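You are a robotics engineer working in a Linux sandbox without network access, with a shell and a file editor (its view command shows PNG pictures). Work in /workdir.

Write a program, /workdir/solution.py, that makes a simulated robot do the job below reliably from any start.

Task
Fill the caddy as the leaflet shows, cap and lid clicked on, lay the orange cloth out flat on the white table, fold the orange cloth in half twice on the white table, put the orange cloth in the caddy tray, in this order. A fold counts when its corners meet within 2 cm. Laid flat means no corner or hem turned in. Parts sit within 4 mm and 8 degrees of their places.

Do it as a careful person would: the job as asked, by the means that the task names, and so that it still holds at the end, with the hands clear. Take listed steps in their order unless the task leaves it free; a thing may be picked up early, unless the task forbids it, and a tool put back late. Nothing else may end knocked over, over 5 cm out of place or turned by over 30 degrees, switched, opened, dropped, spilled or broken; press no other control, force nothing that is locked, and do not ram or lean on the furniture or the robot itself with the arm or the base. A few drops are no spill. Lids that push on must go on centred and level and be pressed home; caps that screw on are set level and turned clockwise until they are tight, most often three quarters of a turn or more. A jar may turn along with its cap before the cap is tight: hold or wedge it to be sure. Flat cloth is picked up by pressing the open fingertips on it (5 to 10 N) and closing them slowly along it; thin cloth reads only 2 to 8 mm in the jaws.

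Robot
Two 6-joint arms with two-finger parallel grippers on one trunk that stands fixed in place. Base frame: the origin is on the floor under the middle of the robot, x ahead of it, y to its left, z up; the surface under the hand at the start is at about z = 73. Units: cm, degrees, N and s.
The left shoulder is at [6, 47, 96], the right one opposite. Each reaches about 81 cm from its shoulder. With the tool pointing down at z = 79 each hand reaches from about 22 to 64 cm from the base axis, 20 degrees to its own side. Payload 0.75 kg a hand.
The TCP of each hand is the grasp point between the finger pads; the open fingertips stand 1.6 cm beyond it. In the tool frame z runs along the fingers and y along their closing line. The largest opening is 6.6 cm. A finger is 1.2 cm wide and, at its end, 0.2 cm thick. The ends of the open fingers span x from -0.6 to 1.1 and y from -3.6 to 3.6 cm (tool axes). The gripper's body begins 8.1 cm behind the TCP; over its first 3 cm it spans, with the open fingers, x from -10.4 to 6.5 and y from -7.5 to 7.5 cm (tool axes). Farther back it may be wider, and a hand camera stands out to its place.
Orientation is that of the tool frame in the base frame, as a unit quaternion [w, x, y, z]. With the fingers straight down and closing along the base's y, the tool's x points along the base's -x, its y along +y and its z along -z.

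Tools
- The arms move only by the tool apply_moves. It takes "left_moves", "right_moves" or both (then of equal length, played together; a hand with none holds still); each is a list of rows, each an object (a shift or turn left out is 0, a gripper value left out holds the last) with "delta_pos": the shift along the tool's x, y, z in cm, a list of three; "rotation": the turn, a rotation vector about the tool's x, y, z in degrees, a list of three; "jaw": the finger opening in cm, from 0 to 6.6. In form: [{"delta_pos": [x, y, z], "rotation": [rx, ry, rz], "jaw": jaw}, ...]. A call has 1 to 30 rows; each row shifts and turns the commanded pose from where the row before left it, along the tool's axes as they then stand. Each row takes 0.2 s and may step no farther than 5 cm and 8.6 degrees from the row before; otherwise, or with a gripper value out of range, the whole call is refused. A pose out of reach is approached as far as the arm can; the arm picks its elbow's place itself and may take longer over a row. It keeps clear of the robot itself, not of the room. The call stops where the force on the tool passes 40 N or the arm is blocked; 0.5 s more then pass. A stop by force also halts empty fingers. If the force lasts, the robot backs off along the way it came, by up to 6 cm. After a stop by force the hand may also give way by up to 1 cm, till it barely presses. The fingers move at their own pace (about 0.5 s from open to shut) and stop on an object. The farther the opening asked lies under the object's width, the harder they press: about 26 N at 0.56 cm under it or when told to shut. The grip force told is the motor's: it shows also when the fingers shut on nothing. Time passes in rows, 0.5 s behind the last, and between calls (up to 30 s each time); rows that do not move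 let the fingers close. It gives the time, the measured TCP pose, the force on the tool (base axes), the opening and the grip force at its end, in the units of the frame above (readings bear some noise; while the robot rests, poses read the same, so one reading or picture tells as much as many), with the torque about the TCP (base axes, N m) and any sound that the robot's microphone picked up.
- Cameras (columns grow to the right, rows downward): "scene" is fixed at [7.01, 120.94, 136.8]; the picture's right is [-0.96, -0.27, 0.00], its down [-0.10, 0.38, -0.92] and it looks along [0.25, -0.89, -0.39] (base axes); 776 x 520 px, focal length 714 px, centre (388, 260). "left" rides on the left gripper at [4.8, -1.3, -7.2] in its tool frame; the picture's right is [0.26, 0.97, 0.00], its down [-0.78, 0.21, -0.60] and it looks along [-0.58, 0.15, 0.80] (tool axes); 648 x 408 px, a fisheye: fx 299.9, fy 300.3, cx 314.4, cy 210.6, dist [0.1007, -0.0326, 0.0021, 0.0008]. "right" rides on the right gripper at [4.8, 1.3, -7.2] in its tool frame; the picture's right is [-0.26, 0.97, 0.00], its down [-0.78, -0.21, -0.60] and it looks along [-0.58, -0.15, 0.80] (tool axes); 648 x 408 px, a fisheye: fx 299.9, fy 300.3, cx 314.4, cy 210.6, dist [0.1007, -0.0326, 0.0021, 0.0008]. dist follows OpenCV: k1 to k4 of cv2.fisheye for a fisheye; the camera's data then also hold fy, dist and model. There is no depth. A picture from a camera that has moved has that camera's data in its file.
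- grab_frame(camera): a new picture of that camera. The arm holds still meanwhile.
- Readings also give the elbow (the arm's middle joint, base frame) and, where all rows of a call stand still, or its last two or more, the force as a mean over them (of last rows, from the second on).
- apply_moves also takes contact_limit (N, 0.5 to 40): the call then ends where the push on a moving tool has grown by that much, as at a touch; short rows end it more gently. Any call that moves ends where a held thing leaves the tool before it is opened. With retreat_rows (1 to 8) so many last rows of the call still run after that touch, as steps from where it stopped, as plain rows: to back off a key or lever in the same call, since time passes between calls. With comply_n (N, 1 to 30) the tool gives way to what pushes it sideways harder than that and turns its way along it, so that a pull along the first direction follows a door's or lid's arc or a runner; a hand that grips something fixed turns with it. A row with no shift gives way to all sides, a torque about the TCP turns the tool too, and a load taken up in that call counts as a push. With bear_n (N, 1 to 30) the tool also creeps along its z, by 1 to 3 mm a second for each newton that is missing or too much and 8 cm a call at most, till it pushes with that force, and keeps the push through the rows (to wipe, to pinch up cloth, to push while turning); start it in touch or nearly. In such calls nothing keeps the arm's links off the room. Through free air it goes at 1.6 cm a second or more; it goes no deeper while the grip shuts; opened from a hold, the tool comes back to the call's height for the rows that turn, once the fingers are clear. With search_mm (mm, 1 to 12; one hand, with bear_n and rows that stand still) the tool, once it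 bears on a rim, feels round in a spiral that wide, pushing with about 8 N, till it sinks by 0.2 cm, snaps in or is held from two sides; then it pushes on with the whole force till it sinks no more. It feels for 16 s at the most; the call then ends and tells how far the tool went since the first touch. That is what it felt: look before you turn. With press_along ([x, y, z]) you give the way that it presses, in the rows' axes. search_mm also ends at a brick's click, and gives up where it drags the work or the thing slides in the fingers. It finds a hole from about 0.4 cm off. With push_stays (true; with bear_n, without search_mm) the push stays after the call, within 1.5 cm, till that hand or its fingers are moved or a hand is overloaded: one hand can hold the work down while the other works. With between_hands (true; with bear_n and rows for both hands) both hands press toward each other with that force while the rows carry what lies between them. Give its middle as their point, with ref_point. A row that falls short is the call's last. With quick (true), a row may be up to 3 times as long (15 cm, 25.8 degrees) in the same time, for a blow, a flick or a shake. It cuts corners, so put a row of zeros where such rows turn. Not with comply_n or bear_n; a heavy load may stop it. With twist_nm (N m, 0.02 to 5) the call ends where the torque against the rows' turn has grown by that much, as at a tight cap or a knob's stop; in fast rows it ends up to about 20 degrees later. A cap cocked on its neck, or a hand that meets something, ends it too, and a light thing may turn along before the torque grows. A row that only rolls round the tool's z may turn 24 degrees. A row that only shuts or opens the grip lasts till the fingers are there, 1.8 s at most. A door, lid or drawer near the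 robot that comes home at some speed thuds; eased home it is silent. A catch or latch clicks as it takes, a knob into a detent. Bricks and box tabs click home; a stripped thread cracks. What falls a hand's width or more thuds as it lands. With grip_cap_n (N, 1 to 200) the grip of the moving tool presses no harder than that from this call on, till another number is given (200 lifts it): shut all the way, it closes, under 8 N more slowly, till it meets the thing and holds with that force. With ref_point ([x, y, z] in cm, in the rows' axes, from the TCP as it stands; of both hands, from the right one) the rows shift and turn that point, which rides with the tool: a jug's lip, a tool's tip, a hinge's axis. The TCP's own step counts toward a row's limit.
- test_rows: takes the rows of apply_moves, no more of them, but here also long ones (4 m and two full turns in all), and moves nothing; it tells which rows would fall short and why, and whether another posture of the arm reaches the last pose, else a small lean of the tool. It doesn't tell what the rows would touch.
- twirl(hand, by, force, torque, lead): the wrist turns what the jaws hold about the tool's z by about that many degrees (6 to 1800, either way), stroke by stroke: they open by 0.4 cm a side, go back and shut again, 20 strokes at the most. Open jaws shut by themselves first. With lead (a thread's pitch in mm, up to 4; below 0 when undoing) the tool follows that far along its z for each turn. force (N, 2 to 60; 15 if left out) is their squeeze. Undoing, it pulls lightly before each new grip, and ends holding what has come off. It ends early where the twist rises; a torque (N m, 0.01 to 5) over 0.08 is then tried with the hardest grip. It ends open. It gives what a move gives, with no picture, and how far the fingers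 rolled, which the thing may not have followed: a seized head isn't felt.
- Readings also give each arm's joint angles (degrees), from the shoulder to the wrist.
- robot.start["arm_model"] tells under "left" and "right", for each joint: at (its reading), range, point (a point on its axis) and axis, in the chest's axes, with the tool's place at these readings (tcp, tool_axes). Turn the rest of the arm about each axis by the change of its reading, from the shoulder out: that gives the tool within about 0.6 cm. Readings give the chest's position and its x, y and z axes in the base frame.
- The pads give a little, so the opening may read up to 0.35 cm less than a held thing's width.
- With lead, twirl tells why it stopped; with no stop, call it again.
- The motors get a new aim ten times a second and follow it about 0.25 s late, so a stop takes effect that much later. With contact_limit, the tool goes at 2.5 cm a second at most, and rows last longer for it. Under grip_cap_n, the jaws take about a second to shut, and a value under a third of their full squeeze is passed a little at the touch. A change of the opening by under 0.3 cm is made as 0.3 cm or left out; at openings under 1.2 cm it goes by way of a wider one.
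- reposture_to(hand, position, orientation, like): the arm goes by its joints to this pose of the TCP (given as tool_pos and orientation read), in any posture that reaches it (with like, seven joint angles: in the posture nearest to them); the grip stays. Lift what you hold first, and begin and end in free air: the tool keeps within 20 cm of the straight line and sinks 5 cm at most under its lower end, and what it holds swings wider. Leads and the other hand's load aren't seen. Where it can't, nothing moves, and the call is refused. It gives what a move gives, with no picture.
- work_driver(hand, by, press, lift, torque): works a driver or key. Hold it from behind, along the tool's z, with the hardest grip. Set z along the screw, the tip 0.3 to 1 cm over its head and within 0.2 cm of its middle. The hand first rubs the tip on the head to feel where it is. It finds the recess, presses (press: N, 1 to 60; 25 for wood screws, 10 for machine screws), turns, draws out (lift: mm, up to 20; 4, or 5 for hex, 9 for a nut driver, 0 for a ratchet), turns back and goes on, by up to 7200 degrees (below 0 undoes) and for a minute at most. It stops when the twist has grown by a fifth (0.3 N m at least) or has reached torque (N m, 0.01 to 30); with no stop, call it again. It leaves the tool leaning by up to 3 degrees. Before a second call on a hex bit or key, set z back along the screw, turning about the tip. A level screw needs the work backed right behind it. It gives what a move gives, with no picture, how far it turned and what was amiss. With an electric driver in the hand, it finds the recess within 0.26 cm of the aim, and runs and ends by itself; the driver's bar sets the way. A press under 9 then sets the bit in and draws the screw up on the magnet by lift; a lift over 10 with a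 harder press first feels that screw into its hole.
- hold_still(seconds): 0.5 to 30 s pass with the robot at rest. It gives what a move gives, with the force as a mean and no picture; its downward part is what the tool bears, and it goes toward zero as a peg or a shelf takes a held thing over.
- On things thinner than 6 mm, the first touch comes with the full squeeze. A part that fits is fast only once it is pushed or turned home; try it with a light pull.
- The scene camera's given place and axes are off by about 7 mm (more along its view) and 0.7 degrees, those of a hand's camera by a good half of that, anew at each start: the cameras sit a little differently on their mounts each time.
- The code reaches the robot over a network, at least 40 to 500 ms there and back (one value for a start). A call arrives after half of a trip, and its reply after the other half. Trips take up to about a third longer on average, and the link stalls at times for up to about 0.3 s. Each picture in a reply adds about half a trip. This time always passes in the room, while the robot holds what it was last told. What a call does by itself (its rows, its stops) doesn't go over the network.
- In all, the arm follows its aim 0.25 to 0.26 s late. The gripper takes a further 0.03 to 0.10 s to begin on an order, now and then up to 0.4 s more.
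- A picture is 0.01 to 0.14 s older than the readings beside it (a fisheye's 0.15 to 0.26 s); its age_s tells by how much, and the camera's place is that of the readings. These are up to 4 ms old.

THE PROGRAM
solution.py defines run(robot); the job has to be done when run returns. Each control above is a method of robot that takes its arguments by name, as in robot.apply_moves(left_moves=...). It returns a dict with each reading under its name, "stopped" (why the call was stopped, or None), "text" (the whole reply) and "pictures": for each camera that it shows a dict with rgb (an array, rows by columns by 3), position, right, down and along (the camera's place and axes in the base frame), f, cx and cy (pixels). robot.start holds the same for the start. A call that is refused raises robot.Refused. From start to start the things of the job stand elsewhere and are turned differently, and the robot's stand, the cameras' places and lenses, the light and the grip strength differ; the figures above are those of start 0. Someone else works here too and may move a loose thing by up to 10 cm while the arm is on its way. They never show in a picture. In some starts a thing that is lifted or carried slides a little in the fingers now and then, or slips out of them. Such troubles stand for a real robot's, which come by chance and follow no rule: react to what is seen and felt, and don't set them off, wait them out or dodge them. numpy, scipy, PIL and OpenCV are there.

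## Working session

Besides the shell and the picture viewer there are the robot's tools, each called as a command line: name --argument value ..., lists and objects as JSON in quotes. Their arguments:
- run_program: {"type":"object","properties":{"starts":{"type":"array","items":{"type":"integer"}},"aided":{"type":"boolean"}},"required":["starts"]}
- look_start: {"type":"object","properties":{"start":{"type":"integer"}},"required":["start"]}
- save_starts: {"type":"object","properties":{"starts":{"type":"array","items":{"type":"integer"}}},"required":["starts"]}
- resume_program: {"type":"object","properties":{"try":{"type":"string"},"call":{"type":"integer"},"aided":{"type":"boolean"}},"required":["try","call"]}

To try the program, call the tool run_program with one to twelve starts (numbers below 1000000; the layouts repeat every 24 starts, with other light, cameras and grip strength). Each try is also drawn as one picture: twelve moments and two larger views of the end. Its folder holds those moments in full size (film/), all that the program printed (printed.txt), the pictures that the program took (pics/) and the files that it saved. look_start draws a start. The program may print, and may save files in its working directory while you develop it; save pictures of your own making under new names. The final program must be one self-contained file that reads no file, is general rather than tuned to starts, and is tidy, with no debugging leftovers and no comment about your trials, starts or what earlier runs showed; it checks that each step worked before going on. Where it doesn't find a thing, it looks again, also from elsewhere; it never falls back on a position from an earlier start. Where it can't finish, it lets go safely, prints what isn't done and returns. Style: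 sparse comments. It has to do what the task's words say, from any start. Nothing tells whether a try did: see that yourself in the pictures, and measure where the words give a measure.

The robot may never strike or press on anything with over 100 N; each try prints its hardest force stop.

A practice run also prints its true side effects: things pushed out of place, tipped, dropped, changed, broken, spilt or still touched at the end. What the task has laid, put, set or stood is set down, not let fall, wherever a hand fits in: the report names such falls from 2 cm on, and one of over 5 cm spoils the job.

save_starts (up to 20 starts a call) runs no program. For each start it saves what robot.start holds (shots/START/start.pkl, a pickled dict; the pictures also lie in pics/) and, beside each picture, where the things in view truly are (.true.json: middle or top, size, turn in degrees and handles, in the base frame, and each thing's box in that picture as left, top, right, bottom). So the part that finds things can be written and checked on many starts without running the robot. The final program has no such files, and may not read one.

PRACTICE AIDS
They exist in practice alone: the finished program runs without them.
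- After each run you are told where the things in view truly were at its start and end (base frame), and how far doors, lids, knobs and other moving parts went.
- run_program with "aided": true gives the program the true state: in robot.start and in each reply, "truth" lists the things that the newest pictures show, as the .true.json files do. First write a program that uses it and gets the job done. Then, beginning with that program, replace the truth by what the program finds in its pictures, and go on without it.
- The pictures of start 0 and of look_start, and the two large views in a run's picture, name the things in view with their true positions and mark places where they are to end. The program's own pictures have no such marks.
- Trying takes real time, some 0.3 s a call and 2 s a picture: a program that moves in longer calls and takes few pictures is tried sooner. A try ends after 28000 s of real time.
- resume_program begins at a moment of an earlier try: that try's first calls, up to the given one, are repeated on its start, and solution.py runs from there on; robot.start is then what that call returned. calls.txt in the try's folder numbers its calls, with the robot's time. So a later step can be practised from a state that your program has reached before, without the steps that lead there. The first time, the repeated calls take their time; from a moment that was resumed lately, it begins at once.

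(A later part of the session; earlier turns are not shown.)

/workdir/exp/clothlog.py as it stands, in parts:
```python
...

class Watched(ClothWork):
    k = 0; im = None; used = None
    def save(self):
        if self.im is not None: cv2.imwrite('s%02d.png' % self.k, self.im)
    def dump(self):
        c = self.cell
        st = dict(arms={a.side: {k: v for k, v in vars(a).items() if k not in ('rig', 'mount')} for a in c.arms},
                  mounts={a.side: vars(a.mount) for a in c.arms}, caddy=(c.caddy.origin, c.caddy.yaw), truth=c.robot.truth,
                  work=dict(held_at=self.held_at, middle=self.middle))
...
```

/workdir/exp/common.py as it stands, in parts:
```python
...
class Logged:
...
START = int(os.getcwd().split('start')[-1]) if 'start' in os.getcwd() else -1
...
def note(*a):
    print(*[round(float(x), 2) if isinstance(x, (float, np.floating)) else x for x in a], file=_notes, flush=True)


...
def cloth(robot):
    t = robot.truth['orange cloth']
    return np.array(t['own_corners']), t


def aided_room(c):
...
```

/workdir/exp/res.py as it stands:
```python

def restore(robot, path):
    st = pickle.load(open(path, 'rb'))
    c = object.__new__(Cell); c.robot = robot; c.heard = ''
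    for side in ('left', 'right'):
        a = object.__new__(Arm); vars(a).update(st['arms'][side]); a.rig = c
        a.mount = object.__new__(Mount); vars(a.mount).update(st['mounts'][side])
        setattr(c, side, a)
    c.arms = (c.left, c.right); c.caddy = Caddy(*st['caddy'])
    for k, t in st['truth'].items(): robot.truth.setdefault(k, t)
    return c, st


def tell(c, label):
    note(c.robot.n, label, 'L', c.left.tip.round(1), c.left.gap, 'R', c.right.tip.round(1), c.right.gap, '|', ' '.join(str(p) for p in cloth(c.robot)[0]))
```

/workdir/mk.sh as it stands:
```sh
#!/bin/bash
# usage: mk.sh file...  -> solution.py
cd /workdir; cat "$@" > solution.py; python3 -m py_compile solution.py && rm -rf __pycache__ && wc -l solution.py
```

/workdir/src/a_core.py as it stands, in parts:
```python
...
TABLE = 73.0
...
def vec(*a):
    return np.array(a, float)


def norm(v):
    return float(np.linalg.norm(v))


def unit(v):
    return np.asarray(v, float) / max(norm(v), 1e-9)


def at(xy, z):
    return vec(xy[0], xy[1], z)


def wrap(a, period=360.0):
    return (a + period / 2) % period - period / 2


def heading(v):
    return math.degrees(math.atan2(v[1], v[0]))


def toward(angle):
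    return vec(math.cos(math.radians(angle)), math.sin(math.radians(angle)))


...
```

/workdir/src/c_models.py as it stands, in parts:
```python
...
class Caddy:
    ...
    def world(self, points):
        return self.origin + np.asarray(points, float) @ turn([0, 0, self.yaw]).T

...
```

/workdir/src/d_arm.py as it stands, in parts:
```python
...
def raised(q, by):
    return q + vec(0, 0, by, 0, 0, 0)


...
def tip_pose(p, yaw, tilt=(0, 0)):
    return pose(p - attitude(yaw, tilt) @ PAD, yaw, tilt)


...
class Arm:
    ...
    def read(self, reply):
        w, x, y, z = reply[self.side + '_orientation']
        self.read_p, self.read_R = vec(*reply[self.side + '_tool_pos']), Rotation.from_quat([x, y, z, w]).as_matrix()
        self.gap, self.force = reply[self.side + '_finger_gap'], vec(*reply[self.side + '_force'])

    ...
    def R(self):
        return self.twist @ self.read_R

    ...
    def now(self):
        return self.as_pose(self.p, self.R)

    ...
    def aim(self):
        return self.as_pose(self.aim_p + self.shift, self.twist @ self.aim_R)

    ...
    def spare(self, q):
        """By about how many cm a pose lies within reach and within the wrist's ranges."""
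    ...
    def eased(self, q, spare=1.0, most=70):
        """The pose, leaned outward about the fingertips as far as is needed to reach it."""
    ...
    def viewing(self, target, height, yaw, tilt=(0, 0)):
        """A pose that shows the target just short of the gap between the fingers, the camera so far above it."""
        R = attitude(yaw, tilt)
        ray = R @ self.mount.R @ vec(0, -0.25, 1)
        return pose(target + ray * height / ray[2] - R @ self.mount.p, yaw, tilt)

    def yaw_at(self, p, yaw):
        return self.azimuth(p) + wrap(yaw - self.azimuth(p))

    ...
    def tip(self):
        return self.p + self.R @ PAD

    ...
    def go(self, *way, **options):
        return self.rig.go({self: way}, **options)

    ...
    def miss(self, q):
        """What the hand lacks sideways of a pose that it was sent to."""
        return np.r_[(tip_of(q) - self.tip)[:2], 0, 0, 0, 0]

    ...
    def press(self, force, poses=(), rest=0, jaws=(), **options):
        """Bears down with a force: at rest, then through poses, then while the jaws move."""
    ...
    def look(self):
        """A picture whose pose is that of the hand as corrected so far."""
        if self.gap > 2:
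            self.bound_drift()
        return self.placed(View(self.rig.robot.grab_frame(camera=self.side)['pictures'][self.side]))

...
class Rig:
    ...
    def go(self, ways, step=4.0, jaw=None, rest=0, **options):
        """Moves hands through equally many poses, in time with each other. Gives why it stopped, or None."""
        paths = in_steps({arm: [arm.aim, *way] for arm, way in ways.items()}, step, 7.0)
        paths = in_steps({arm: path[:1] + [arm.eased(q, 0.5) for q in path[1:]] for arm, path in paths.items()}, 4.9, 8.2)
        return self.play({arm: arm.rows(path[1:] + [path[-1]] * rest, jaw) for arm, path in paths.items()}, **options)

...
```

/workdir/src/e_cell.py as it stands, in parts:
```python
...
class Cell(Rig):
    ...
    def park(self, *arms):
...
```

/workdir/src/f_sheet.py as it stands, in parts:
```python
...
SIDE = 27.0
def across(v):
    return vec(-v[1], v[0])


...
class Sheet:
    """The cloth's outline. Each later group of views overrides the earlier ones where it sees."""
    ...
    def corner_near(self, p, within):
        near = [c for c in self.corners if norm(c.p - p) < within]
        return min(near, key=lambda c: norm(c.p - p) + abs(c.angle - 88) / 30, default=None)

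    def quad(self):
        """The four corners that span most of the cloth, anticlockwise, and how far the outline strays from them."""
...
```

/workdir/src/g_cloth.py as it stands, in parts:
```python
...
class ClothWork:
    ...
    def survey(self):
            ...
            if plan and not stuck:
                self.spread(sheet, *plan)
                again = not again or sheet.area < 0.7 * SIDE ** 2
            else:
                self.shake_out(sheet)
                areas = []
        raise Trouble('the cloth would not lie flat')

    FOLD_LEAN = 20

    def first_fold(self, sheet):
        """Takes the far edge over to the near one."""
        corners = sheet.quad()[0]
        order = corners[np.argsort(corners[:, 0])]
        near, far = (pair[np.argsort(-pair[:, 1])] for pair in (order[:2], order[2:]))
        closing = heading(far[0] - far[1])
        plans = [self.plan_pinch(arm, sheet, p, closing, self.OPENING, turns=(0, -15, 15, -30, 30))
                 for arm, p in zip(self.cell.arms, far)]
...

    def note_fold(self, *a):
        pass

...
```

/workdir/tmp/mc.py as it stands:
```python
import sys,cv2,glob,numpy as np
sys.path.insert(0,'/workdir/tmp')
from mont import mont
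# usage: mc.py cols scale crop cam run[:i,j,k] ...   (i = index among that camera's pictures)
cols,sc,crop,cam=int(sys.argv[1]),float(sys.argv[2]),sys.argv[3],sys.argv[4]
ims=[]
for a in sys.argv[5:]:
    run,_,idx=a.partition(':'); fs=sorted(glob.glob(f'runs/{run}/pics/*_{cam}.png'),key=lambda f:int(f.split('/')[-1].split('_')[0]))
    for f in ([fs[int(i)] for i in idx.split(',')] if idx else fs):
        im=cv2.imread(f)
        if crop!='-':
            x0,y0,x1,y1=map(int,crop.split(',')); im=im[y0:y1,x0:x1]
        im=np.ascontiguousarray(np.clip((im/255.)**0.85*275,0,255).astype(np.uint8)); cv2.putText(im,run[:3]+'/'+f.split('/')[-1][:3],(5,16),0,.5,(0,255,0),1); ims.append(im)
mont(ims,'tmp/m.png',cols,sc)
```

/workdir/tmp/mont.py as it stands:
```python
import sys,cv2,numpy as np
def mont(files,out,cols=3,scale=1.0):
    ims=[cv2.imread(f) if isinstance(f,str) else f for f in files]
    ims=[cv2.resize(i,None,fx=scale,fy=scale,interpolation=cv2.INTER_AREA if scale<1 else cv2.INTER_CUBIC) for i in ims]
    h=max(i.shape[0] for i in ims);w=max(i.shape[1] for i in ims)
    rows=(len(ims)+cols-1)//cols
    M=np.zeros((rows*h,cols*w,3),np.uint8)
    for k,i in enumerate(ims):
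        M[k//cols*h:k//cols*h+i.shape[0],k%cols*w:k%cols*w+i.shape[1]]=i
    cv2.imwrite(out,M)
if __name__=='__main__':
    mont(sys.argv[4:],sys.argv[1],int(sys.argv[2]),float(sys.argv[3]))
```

View /workdir/tmp/m1.png

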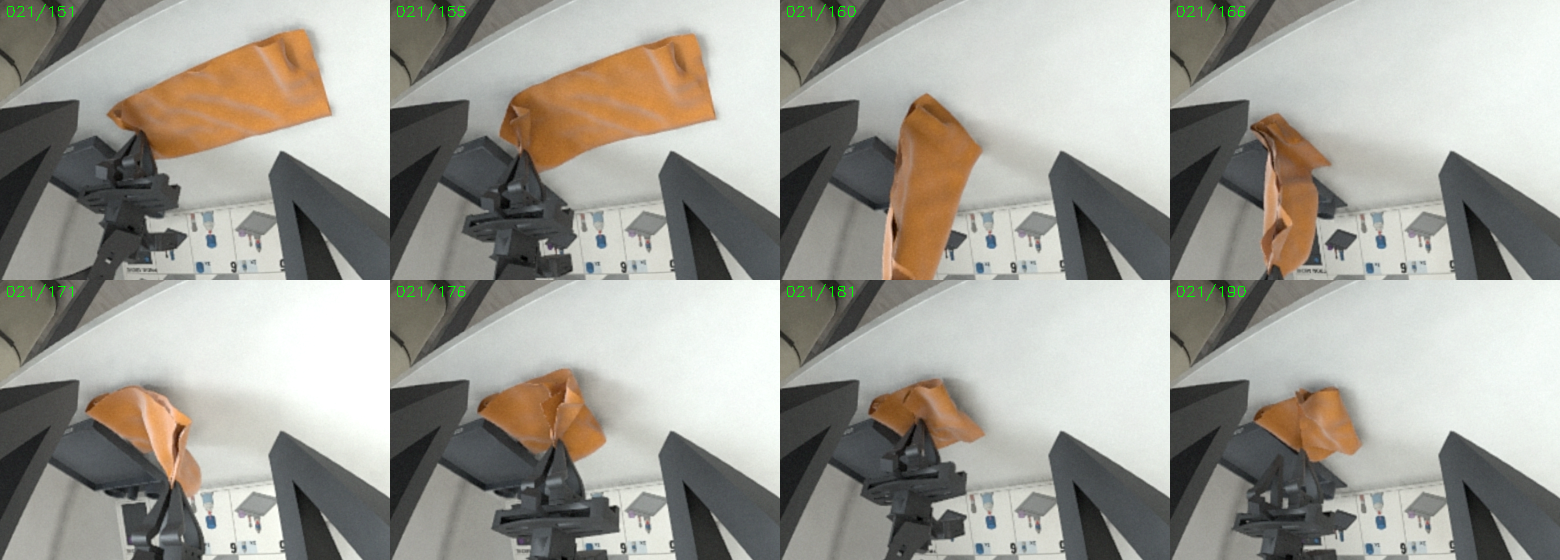

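View /workdir/tmp/m.png

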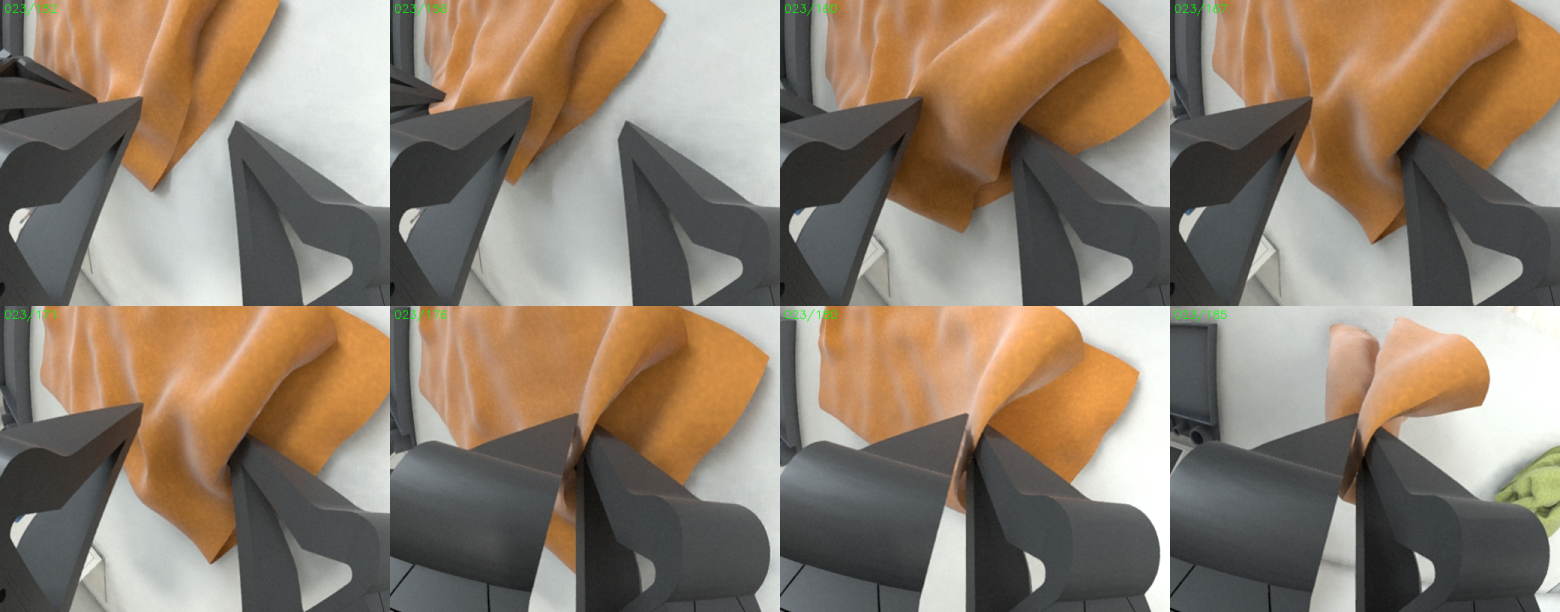

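```bash
cd /workdir; python3 tmp/mc.py 4 0.9 100,0,520,330 right 021_start3:0,1,2,3 020_start3:0,1,2,3 013_start3:1,2,3,4; cat runs/013_start3/notes.txt | sed 's/ L \[[^]]*\] [0-9.]*//' | cut -c1-170 | head -24
```

```text
5 interior R [38.8 -2.3 73.2] 6.6 | [35.3 12.4 73.6] [ 36.2 -14.6  73.1] [ 36.8 -13.9  73.3] [35.8 10.1 73.3]
7   jaw 4.5 R [38.8 -2.2 73.2] 4.49 | [34.8 11.3 73.6] [ 35.5 -13.   73.1] [ 36.1 -12.4  73.2] [35.4  9.1 73.3]
9   jaw 2.5 R [38.9 -2.1 73.2] 2.47 | [34.3 10.4 73.6] [ 34.8 -11.8  73.1] [ 35.5 -11.3  73.2] [35.1  8.3 73.3]
11   jaw 1.2 R [38.9 -2.1 73.2] 1.21 | [34.3 10.4 73.6] [ 34.  -10.7  73.1] [ 34.8 -10.4  73.2] [35.   8.2 73.2]
13   jaw 0.0 R [38.8 -2.1 73.2] 0.24 | [34.4 10.7 73.6] [33.3 -9.9 73.1] [33.9 -9.3 73.2] [35.   8.4 73.2]
15   lifted R [38.2 -3.  77.9] 0.24 | [33.6  9.  73.7] [32.1 -7.8 73.1] [32.8 -7.3 73.2] [34.1  6.4 73.2]
18   released R [38.4 -2.8 80.9] 6.56 | [35.1 13.1 73.6] [ 32.7 -10.8  73.1] [ 34.3 -11.7  73.1] [35.4 10.6 73.4]
23 outer finger outside R [38.9 -9.7 73.1] 6.56 | [35.1 13.1 73.6] [ 32.7 -10.8  73.1] [ 34.2 -11.8  73.1] [35.4 10.6 73.4]
25   jaw 4.5 R [39.1 -9.5 73.1] 4.52 | [35.2 13.  73.6] [ 33.3 -11.8  73.1] [ 34.8 -12.1  73.6] [35.4 10.5 73.4]
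27   jaw 2.5 R [39.2 -9.2 73.1] 2.38 | [35.3 12.7 73.6] [ 35.1 -12.1  73.1] [ 35.7 -11.4  75.3] [35.5 10.2 73.3]
28 STOP stopped in row 2 (right hand): the held thing left the tool; the commanded pose is now the
29   jaw 1.2 R [39.1 -9.1 73.2] 1.09 | [35.3 12.4 73.7] [ 35.4 -11.2  74.9] [ 35.8 -10.5  76.4] [35.5 10.1 73.3]
31   jaw 0.0 R [39.5 -8.7 73.2] 0.24 | [35.1 12.2 73.7] [ 36.2 -11.2  75. ] [ 35.8 -10.1  76.1] [35.1  9.8 73.3]
33   lifted R [38.6 -9.9 78.4] 0.24 | [34.6 10.3 73.7] [ 35.2 -12.3  80.4] [ 34.9 -11.   81.6] [34.7  7.9 73.3]
36   released R [38.7 -9.8 81.3] 6.6 | [34.7 10.  73.6] [ 35.5 -15.9  73.1] [ 33.8 -13.5  74.5] [34.7  7.7 73.3]
40 scoop R [ 30.9 -44.   98.4] 6.6 | [34.7 10.  73.6] [ 35.5 -15.9  73.1] [ 33.8 -13.5  74.5] [34.7  7.7 73.3]
42   slid R [ 30.9 -44.   98.3] 6.6 | [34.7 10.  73.6] [ 35.5 -15.9  73.1] [ 33.8 -13.5  74.5] [34.7  7.7 73.3]
44   slid R [ 30.8 -44.   98.3] 6.6 | [34.7 10.  73.6] [ 35.5 -15.9  73.1] [ 33.8 -13.5  74.5] [34.7  7.7 73.3]
46   slid R [ 30.8 -44.   98.3] 6.6 | [34.9 10.2 73.1] [ 35.5 -15.9  73.1] [ 33.8 -13.5  74.5] [34.8  7.7 73.2]
48   shut R [ 30.8 -44.   98.3] 6.6 | [35.2  9.8 73.5] [ 35.5 -16.1  73.1] [ 33.8 -13.7  74.4] [34.9  7.3 73.5]
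50   lifted R [ 30.8 -44.   98.3] 6.6 | [37.5 10.6 77.7] [ 34.5 -14.8  73.1] [ 33.5 -12.5  74.5] [36.2  8.9 77.7]
spine 45.93
61 across spine R [44.2 -6.  73.2] 5.02 | [34.9 11.9 73.1] [ 34.5 -14.8  73.1] [ 33.5 -12.4  74.4] [34.7 10.2 73.2]
63   jaw 3.0 R [44.3 -5.9 73.2] 3.01 | [34.7 11.6 73.1] [ 35.1 -14.7  73.1] [ 34.3 -12.2  74.4] [34.6  9.8 73.2]
```

View /workdir/tmp/m.png

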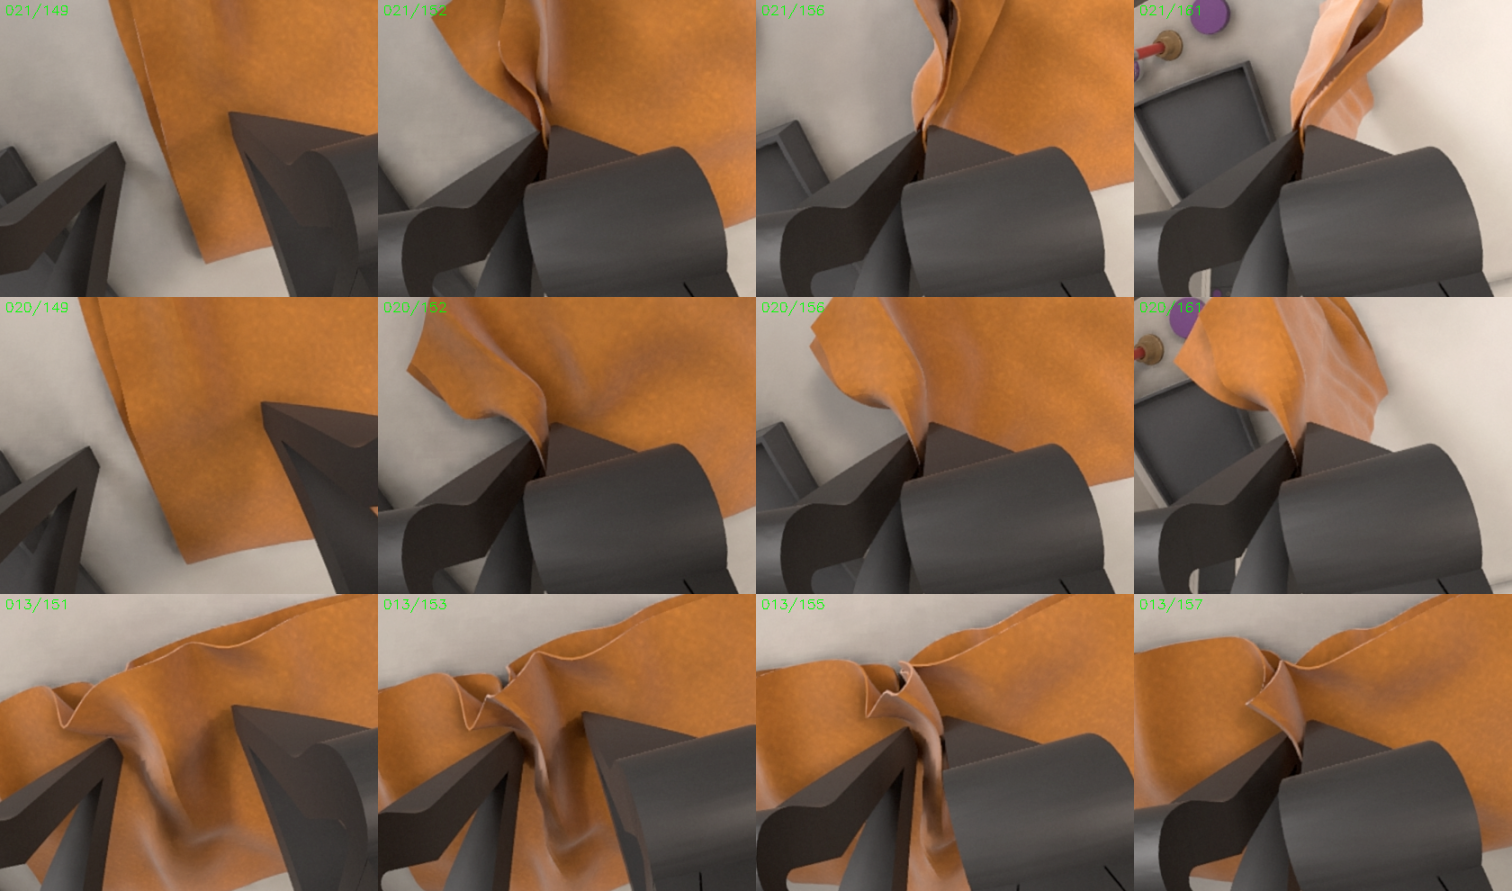

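```bash
cd /workdir
python3 - <<'EOF'
s=open('/workdir/src/g_cloth.py').read()
s=s[:s.index("\n    FOLD_LEAN = 20")]
open('/workdir/src/g_cloth.py','w').write(s)
EOF
cat > src/h_fold.py <<'EOF'


class Hem:
    """A hand at an edge of the cloth. inward leads into the cloth; along leads from a corner along the edge."""

    def __init__(self, arm, corner, inward, along, inset, yaw, pitch=0):
        self.arm, self.corner, self.inward, self.along, self.inset = arm, corner, inward, along, inset
        self.yaw, self.pitch = arm.yaw_at(corner, yaw), pitch
        self.depth = self.level = 0.0

    def pose(self, p, z, lean, inward=None):
        """Leaned so that the fingers point into the cloth, and pitched as far as the reach asks for."""
        inward = self.inward if inward is None else inward
        yaw = self.yaw + wrap(heading(inward) - heading(self.inward))
        poses = [tip_pose(at(p, TABLE + z), yaw, lean * inward + pitch * toward(yaw)) for pitch in range(self.pitch, 40, 2)]
        return next((q for q in poses if self.arm.spare(q) > 0.7), max(poses, key=self.arm.spare))


class Folding(ClothWork):
    LEAN, OUTSIDE = 25, 0.7

    @staticmethod
    def edge_of(sheet, p, inward):
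        """Where a line through p enters the cloth."""
        steps = np.arange(-4, 4, 0.05)[:, None]
        inside = np.max([sheet.depth(p + steps * inward + t * across(inward)) for t in (-0.6, 0, 0.6)], 0) > 0
        return p + inward * steps[inside.argmax()] if inside.any() and not inside[0] else p

    def shut(self, arm, force):
        for _ in range(3):
            if not arm.press(force, jaws=np.r_[np.linspace(arm.gap, 0, int(arm.gap / self.PACE) + 2)[1:], 0, 0]):
                break

    def over(self, hems, opening):
        ways = {}
        for hem in hems:
            q = hem.pose(hem.corner + hem.inset * hem.along + hem.inward, 6, 2)
            ways[hem.arm] = [hem.arm.eased(raised(q, np.clip(hem.arm.aim[2] - q[2], 0, 10))), q]
        self.cell.go(ways, step=4.8, jaw=opening, rest=1)

    def take_hem(self, hem, opening, least, thickness):
        """One finger pins the cloth while the other, on the table, pushes the hem up between them."""
        arm = hem.arm
        for roll in (2, 0, 4):
            sheet = Sheet(*self.views, [arm.look()], level=TABLE + thickness)
            seen = sheet.corner_near(hem.corner, 3.5)
            hem.corner = seen.p if seen else hem.corner
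            edge = self.edge_of(sheet, hem.corner + hem.inset * hem.along, hem.inward)
            lag = np.r_[(arm.aim - arm.now)[:2], 0, 0, 0, 0]
            arm.go(hem.pose(edge + (opening / 2 - self.OUTSIDE) * hem.inward, 0.7, roll) + 0.5 * lag, jaw=opening)
            arm.press(14, rest=4)
            hem.level = arm.tip[2] - TABLE - thickness
            seen = Sheet([arm.look()], level=arm.tip[2]).corner_near(hem.corner, 2.0)
            hem.corner = seen.p if seen else hem.corner
            pinned = arm.tip[:2] + opening / 2 * hem.inward - hem.corner
            hem.depth, inset = pinned @ hem.inward, pinned @ hem.along
            self.shut(arm, 14)
            self.note_hem(hem, roll, inset, seen)
            if least < arm.gap < 0.75:
                hem.inset = inset
                return True
            arm.go(raised(arm.aim, 1.5), jaw=1.5)
            self.over([hem], opening)
        return False

    def note_hem(self, *a):
        pass

    def note_step(self, *a):
        pass

    def let_go(self, hems):
        """Opens a little and draws the fingers back along themselves."""
        self.cell.go({hem.arm: [hem.arm.aim] for hem in hems}, jaw=1.6, rest=1)
        self.cell.go({hem.arm: [hem.arm.aim - np.r_[back * hem.arm.R[:, 2] - out * hem.arm.R[:, 2] * (1, 1, 0) * -1, 0, 0, 0]
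                                for back, out in ((1, 2), (3, 4), (8, 4))] for hem in hems}, step=1.5)

    def land(self, hems, corners, inward):
        """Lowers the held flap so that its corners come onto those below. inward leads from these to the fold."""
        def poses(share, height, lags=None):
            ways = {}
            for k, (hem, corner) in enumerate(zip(hems, corners)):
                flap = SIDE / 2 - hem.depth
                p = corner + hem.inset * hem.along + (hem.depth + share * flap) * inward + (lags[k] if lags else 0)
                lean = min(self.LEAN * (1 - share ** 2), 4 * (p[0] - 27.5) if inward[0] > 0.5 else 90)
                ways[hem.arm] = [hem.pose(p, hem.level + max(height * flap, 1.3), lean * np.sign(inward @ hem.inward))]
            return ways

        for share, height in ((0.68, 0.78), (0.38, 0.52)):
            self.cell.go(poses(share, height), step=2.5, rest=1)
            for k, hem in enumerate(hems):
                seen = Sheet([hem.arm.look()], level=TABLE + hem.level + 0.2).corner_near(corners[k], 3 + 3 * share)
                corners[k] = seen.p if seen and abs(seen.angle - 90) < 35 else corners[k]
                self.note_step('land %.2f %s seen %s' % (share, hem.arm.side[0], seen and (seen.p.round(1), round(seen.angle))))
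        near = poses(0.08, 0.25)
        self.cell.go(near, step=2, rest=1)
        self.note_step('near')
        self.cell.go(poses(0, 0, [0.7 * arm.miss(way[0])[:2] for arm, way in near.items()]), step=2, rest=1)
        self.note_step('down', [(c + h.inset * h.along + h.depth * inward).round(1) for h, c in zip(hems, corners)])
        self.let_go(hems)
        self.note_step('off')

    def first_fold(self, sheet):
        """Lifts the cloth by its near edge, lays half of it down and lowers the rest onto that."""
        corners = sheet.quad()[0]
        order = corners[np.argsort(corners[:, 0])]
        near = order[:2][np.argsort(-order[:2, 1])]
        line = unit(near[0] - near[1])
        hems = [Hem(arm, corner, -across(line), -arm.sign * line, 1.6, heading(-arm.sign * line), 14)
                for arm, corner in zip(self.cell.arms, near)]
        self.over(hems, 3.2)
        if not all(self.take_hem(hem, 3.2, 0.05, 0.1) for hem in hems):
            return self.let_go(hems)
        depth = np.mean([hem.depth for hem in hems])
        free, flap, ahead = SIDE - depth, SIDE / 2 - depth, vec(1, 0)
        self.cell.go({hem.arm: [hem.pose(hem.arm.tip[:2] + s * hem.inward, z, lean) for s, z, lean in ((1.5, 5, 15), (4, 15, self.LEAN))]
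                      for hem in hems}, step=3)
        self.note_step('lifted')
        for hem in hems:
            hem.yaw += wrap(-heading(hem.inward))
            hem.inward, hem.along = ahead, vec(0, -hem.arm.sign)
        corners = [vec(max(31.5, self.front + 2.5), 6.5 + hem.arm.sign * (SIDE / 2 - 0.15)) for hem in hems]
        for way in (((4, free + 4), (-3, free + 4), (-2.5, free - 1)), ((2, free - 3.5), (7.5, free - 6.5), (12.5, flap + 3), (13.5, flap))):
            self.cell.go({hem.arm: [hem.pose(corner + hem.inset * hem.along + s * ahead, z, 15 * (s < 10)) for s, z in way]
                          for hem, corner in zip(hems, corners)}, step=2.5)
            self.note_step('hang')
        self.land(hems, corners, ahead)
        self.middle = np.mean(corners, 0) + SIDE / 4 * ahead

    @staticmethod
    def box_of(sheet):
        """Near right, near left, far right and far left corner of a folded cloth."""
        corners = cv2.boxPoints(cv2.minAreaRect(np.float32(sheet.outline))).astype(float)
        order = corners[np.argsort(corners[:, 0])]
        return [p for pair in (order[:2], order[2:]) for p in pair[np.argsort(pair[:, 1])]]

    def second_fold(self, sheet):
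        """Turns the right end over onto the left one, like a page."""
        source, target, far, _ = self.box_of(sheet)
        way = unit(target - source)
        hem = Hem(self.left, source, way, -across(way), 5.5, heading(way) - 90)
        self.cell.park(self.right)
        self.over([hem], 3.8)
        if not self.take_hem(hem, 3.8, 0.15, 0.2):
            return self.let_go([hem])
        flap, start = SIDE / 2 - hem.depth, self.left.tip[:2]
        for share, height in ((0.15, 0.45), (0.5, 0.85), (0.85, 1.0)):
            self.left.go(hem.pose(start + share * flap * way, 1.5 + height * flap, 0), step=2.5)
            self.note_step('page')
        seen = Sheet([self.left.look()], level=TABLE + hem.level + 0.2).corner_near(target, 5)
        corners = [seen.p if seen else target]
        self.land([hem], corners, -way)
        self.middle = corners[0] + SIDE / 4 * (hem.along - way)

    def stow(self, sheet):
        """Takes the last fold and trails the cloth over the tray's wall."""
        corner, loose, _, _ = self.box_of(sheet)
        way, arm, caddy = unit(loose - corner), self.right, self.cell.caddy
        hem = Hem(arm, corner, way, -across(way), 6, heading(way) - 90)
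        self.cell.park(self.left)
        self.over([hem], 4.2)
        if not self.take_hem(hem, 4.2, 0.2, 0.4):
            return self.let_go([hem])
        inward, x = toward(caddy.yaw + 90), hem.inset - SIDE / 4
        arm.go(hem.pose(arm.tip[:2] - 1.5 * way, 5, 15), step=2)
        self.note_step('stow up')
        hem.pitch = 10
        for y, z in ((14, 9), (5, 9), (0, 8), (hem.depth - 5, 5), (hem.depth - SIDE / 4 - 0.5, 2.2)):
            arm.go(hem.pose(caddy.world([x, y, 0]), hem.level + z, self.LEAN, inward), step=2.5)
            self.note_step('stow')
        self.let_go([hem])
        self.note_step('off')
EOF
python3 - <<'EOF'
s=open('/workdir/src/h_fold.py').read()
s=s.replace("hem.arm.aim - np.r_[back * hem.arm.R[:, 2] - out * hem.arm.R[:, 2] * (1, 1, 0) * -1, 0, 0, 0]","hem.arm.aim - np.r_[back * hem.arm.R[:, 2] + at(out * hem.held, 0), 0, 0, 0]")
s=s.replace("((1, 2), (3, 4), (8, 4))","((1, 0.8), (3, 1.6), (8, 1.6))")
s=s.replace("        self.depth = self.level = 0.0\n","        self.depth, self.level, self.held = 0.0, 0.0, inward\n")
s=s.replace("        self.let_go(hems)\n        self.note_step('off')\n\n    def first","        for hem in hems:\n            hem.held = inward\n        self.let_go(hems)\n        self.note_step('off')\n\n    def first")
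open('/workdir/src/h_fold.py','w').write(s)
s=open('/workdir/exp/clothlog.py').read()
s=s.replace("class Watched(ClothWork):","class Watched(Folding):")
s=s[:s.index("    def note_fold(self")]+'''    def note_hem(self, hem, roll, inset, seen):
        a = hem.arm
        note(self.cell.robot.n, ' HEM', a.side[0], 'roll', roll, 'tilt', a.now[4:].round(), 'corner', hem.corner.round(1), bool(seen), 'depth', hem.depth, 'inset', inset, 'level', hem.level, 'GAP', a.gap)
        if self.PICS: a.look()
    PICS = False
    def note_step(self, label, *a):
        c = self.cell
        if 'orange cloth' in c.robot.truth:
            note(c.robot.n, '  ', label, *a, *['%s %s %.2f' % (x.side[0].upper(), x.tip.round(1), x.gap) for x in c.arms if x.gap < 2], '|', ' '.join(str(p) for p in cloth(c.robot)[0]))
        if self.PICS and not label.startswith('land'):
            for x in c.arms:
                if x.gap < 2: x.look()
    def shake_out(self, sheet):
        note('  SHAKE'); super().shake_out(sheet)
'''
open('/workdir/exp/clothlog.py','w').write(s)
EOF
cat > exp/f8.py <<'EOF'

def spread_of(robot):
    C = cloth(robot)[0]; return np.array(sorted(norm(C[i] - C[j]) for i in range(4) for j in range(i))).round(1)


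def run(robot):
    robot = Logged(robot)
    c, st = restore(robot, {3: '/workdir/runs/010_start3/state068.pkl', 7: '/workdir/runs/010_start7/state083.pkl'}[START])
    aided_room(c)
    w = Watched(c); vars(w).update(st['work']); w.PICS = True
    w.first_fold(w.survey()); note('SPREAD', spread_of(robot))
    w.second_fold(w.survey()); note('SPREAD', spread_of(robot))
    w.stow(w.survey()); note('SPREAD', spread_of(robot))
    c.right.go(c.right.viewing(c.caddy.origin, 30, 0)); c.right.look(); note('tray', c.caddy.origin)
EOF
./mk.sh src/*.py exp/common.py exp/clothlog.py exp/res.py exp/f8.py
```

```text
1506 solution.py
```

resume_program --try "010_start3" --call 67 --aided true

```text
start 3: the program ran to its end; ended at 292 s after 112 calls; force stops 1, the hardest at 40 N; side effects: care spray on the floor; care cap on the floor; picture: runs/024_start3/film.png
truly, at the start (base frame, cm): screen spray middle [38.6, -0.6, 77.8], turned -166.0 degrees; dust brush middle [35.6, -30.5, 79.1], turned -90.0 degrees; putty tin middle [36.0, -37.6, 74.8], turned -133.0 degrees; spray cap middle [44.0, -13.2, 74.5], turned -169.0 degrees; putty lid middle [34.1, -23.5, 73.6], turned 7.0 degrees; orange cloth middle [55.2, -5.3, 75.1], its own corners [[46.6, -1.1, 73.1], [49.5, -5.8, 73.1], [62.3, -12.0, 73.1], [53.9, 0.9, 73.1]], 22% lying open; white table top [61.8, 23.0, 73.0], turned -90.0 degrees; caddy tray top [50.3, -30.0, 73.6], turned -90.0 degrees; brush stand middle [35.6, -30.5, 74.2], turned -90.0 degrees; cleaning caddy middle [53.2, -30.0, 74.8], turned -90.0 degrees
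truly, at the end (base frame, cm): screen spray middle [24.8, -8.8, 1.6], turned 169.0 degrees; dust brush middle [35.6, -30.5, 79.1], turned -90.0 degrees; putty tin middle [36.0, -37.6, 74.8], turned -133.0 degrees; spray cap middle [31.6, -11.4, 1.5], turned 101.0 degrees; putty lid middle [34.1, -23.5, 73.6], turned 7.0 degrees; orange cloth middle [33.3, 9.6, 73.1], its own corners [[27.3, 19.3, 69.4], [23.3, -1.3, 70.5], [33.7, 18.6, 74.3], [32.9, 19.5, 73.1]], 35% lying open; white table top [61.8, 23.0, 73.0], turned -90.0 degrees; caddy tray top [50.3, -30.0, 73.6], turned -90.0 degrees; brush stand middle [35.6, -30.5, 74.2], turned -90.0 degrees; cleaning caddy middle [53.2, -30.0, 74.8], turned -90.0 degrees; green t-shirt middle [55.2, 44.1, 76.5], its own corners (two of the hem, then the upper outer ends) [[57.6, 38.1, 73.1], [52.9, 43.2, 73.1], [56.2, 54.9, 73.1], [59.1, 46.6, 73.1]], the middle of its top edge [57.4, 45.7, 80.7], 17% lying open; leaflet middle [77.7, -20.1, 86.3], turned -89.0 degrees; folded green t-shirt middle [48.3, 76.2, 76.1], turned -89.0 degrees; folded green t-shirt middle [49.1, 76.7, 74.0], turned -91.0 degrees
```

```bash
cd /workdir; cut -c1-210 runs/024_start3/notes.txt; tail -5 runs/024_start3/printed.txt
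```

```text
2 SURVEY 1 area 0.92 open 0.94 [ 61.8  13.8  73.1  62.5 -13.   73.1  37.  -14.8  73.7  35.6  11.7  73.7] flat True stray 0.73
8  HEM l roll 2 tilt [  3. -15.] corner [34.7 10.8] True depth 2.65 inset 1.1 level -0.02 GAP 0.17
14  HEM r roll 2 tilt [ 2. 14.] corner [ 37.7 -14.2] True depth 0.89 inset 1.23 level 0.08 GAP 0.15
16    lifted L [39.8  9.9 86.6] 0.17 R [ 40.9 -12.8  86.3] 0.14 | [58.5 13.8 73.1] [ 59.3 -12.6  73.1] [ 40.8 -14.2  87.1] [40.2 10.9 87.5]
19    hang L [29.6 18.8 97.6] 0.17 R [29.3 -5.5 97.2] 0.14 | [28.2 22.2 72.4] [28.7 -4.6 70.9] [29.2 -6.7 98. ] [29.4 19.  98.7]
22    hang L [45.2 18.9 84.4] 0.17 R [44.9 -5.8 83.9] 0.14 | [26.7 22.4 72.7] [28.2 -3.9 69.1] [45.2 -6.9 85. ] [45.6 18.8 86.3]
26    land 0.68 l seen (array([30.3, 20. ]), 134) L [41.8 18.5 80.8] 0.17 R [40.9 -5.9 81.5] 0.14 | [26.9 22.4 72.5] [28.  -4.  68.6] [41.  -7.2 82.4] [42.1 18.9 82.2]
27    land 0.68 r seen (array([28. , -4.2]), 96) L [41.8 18.5 80.8] 0.17 R [40.9 -5.9 81.5] 0.14 | [26.9 22.4 72.4] [28.  -4.  68.6] [41.  -7.2 82.4] [42.1 18.9 82.2]
28 STOP left hand out of rea
29    land 0.38 l seen (array([31.2, 21.2]), 132) L [39.6 19.  78.7] 0.17 R [33.1 -3.8 78.5] 0.14 | [27.  22.5 72.2] [28.  -3.9 68. ] [33.4 -5.4 79.3] [40.  19.2 80.3]
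30    land 0.38 r seen (array([27.7, -4. ]), 104) L [39.6 19.  78.7] 0.17 R [33.1 -3.8 78.5] 0.14 | [27.  22.5 72.2] [28.  -3.9 68. ] [33.4 -5.4 79.3] [40.  19.2 80.3]
31 STOP left hand out of rea
31    near L [38.6 18.8 78.3] 0.17 R [30.9 -3.  77.7] 0.14 | [27.  22.5 72.2] [28.1 -3.9 67.9] [31.2 -4.5 78.5] [39.  18.9 79.8]
34 STOP left hand out of rea
34    down [array([34.9, 18.8]), array([28.6, -2.7])] L [38.  18.8 78. ] 0.17 R [29.8 -2.8 76.9] 0.14 | [27.1 22.5 72. ] [28.2 -3.8 67.6] [30.2 -4.3 77.8] [38.4 18.8 79.5]
38 STOP left hand out of rea
38    off L [36.6 19.3 78.4] 1.56 R [28.8 -3.4 77.9] 1.63 | [27.1 22.5 71.9] [27.9 -3.9 67.6] [28.  -4.  73.8] [34.8 21.8 73.2]
SPREAD [ 6.2  7.8 26.6 26.7 26.8 27.2]
41 STOP left hand out of rea
42 SURVEY 2 area 0.51 open 0.52 [27.1 22.5 71.9 27.9 -3.9 67.6 28.  -4.  73.8 34.8 21.8 73.2] flat False stray 2.88
44 STOP left hand out of rea
46 STOP left hand out of rea
47 STOP left hand out of rea
49 STOP left hand out of rea
50 STOP left hand out of rea
51 STOP left hand out of rea
51  HEM l roll 2 tilt [ 20. -18.] corner [23.3 -4. ] False depth 26.61 inset 9.92 level 5.29 GAP 2.6
53 STOP left hand out of rea
54 STOP left hand out of rea
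59  HEM l roll 0 tilt [ 4. -1.] corner [23.3 -4. ] False depth 3.25 inset 6.63 level -0.01 GAP 0.19
61    page L [30.8 -2.3 76.9] 0.19 | [27.2 19.  69.4] [28.1 -6.5 67.7] [30.2 -2.5 78.1] [32.9 19.2 73.1]
63    page L [31.3  1.1 81.4] 0.19 | [27.2 19.1 69.4] [28.3 -6.7 67.4] [30.7  0.9 82.5] [32.9 19.2 73.1]
65    page L [31.8  4.6 83. ] 0.19 | [27.2 19.2 69.4] [29.  -7.1 68.7] [31.1  4.4 84.1] [32.9 19.2 73.1]
69    land 0.68 l seen (array([25.9, 20.9]), 72) L [31.8 11.7 79.9] 0.19 | [27.3 19.3 69.4] [27.4 -5.7 73.3] [31.3 11.8 81. ] [32.9 19.3 73.1]
71    land 0.38 l seen (array([25.7, 20.2]), 75) L [31.1 12.8 77.4] 0.19 | [27.2 19.3 69.4] [23.5 -1.7 70.7] [30.8 13.2 78.5] [32.9 19.4 73.1]
72    near L [31.3 13.6 76.5] 0.19 | [27.2 19.3 69.4] [23.1 -1.1 70.8] [31.1 14.1 77.6] [32.9 19.4 73.1]
74    down [array([31.9, 16.1])] L [31.3 13.6 76.5] 0.19 | [27.2 19.3 69.4] [23.1 -1.1 70.8] [31.1 14.1 77.6] [32.9 19.4 73.1]
77    off L [31.3 13.7 76.5] 1.58 | [27.3 19.3 69.4] [23.3 -1.3 70.5] [33.7 18.6 74.3] [32.9 19.5 73.1]
SPREAD [ 1.7  6.7  8.1 21.  22.8 23.1]
81 SURVEY 3 area 0.31 open 0.35 [27.3 19.3 69.4 23.3 -1.3 70.5 33.7 18.6 74.3 32.9 19.5 73.1] flat False stray 2.34
88  HEM r roll 2 tilt [0. 2.] corner [24.7 -2.8] False depth 3.75 inset 5.75 level -0.16 GAP 0.0
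96  HEM r roll 0 tilt [-0.  0.] corner [24.3 -2.5] False depth 3.77 inset 6.44 level -0.3 GAP 0.0
104 STOP stopped in row 10 (right hand): the force on the tool passed its limit at 40 N (the readin
105  HEM r roll 4 tilt [1. 5.] corner [24.5 -2.7] False depth 4.13 inset 5.96 level -0.07 GAP 0.15
SPREAD [ 1.7  6.7  8.1 21.  22.8 23.1]
tray [ 50.3 -30.   73. ]
```

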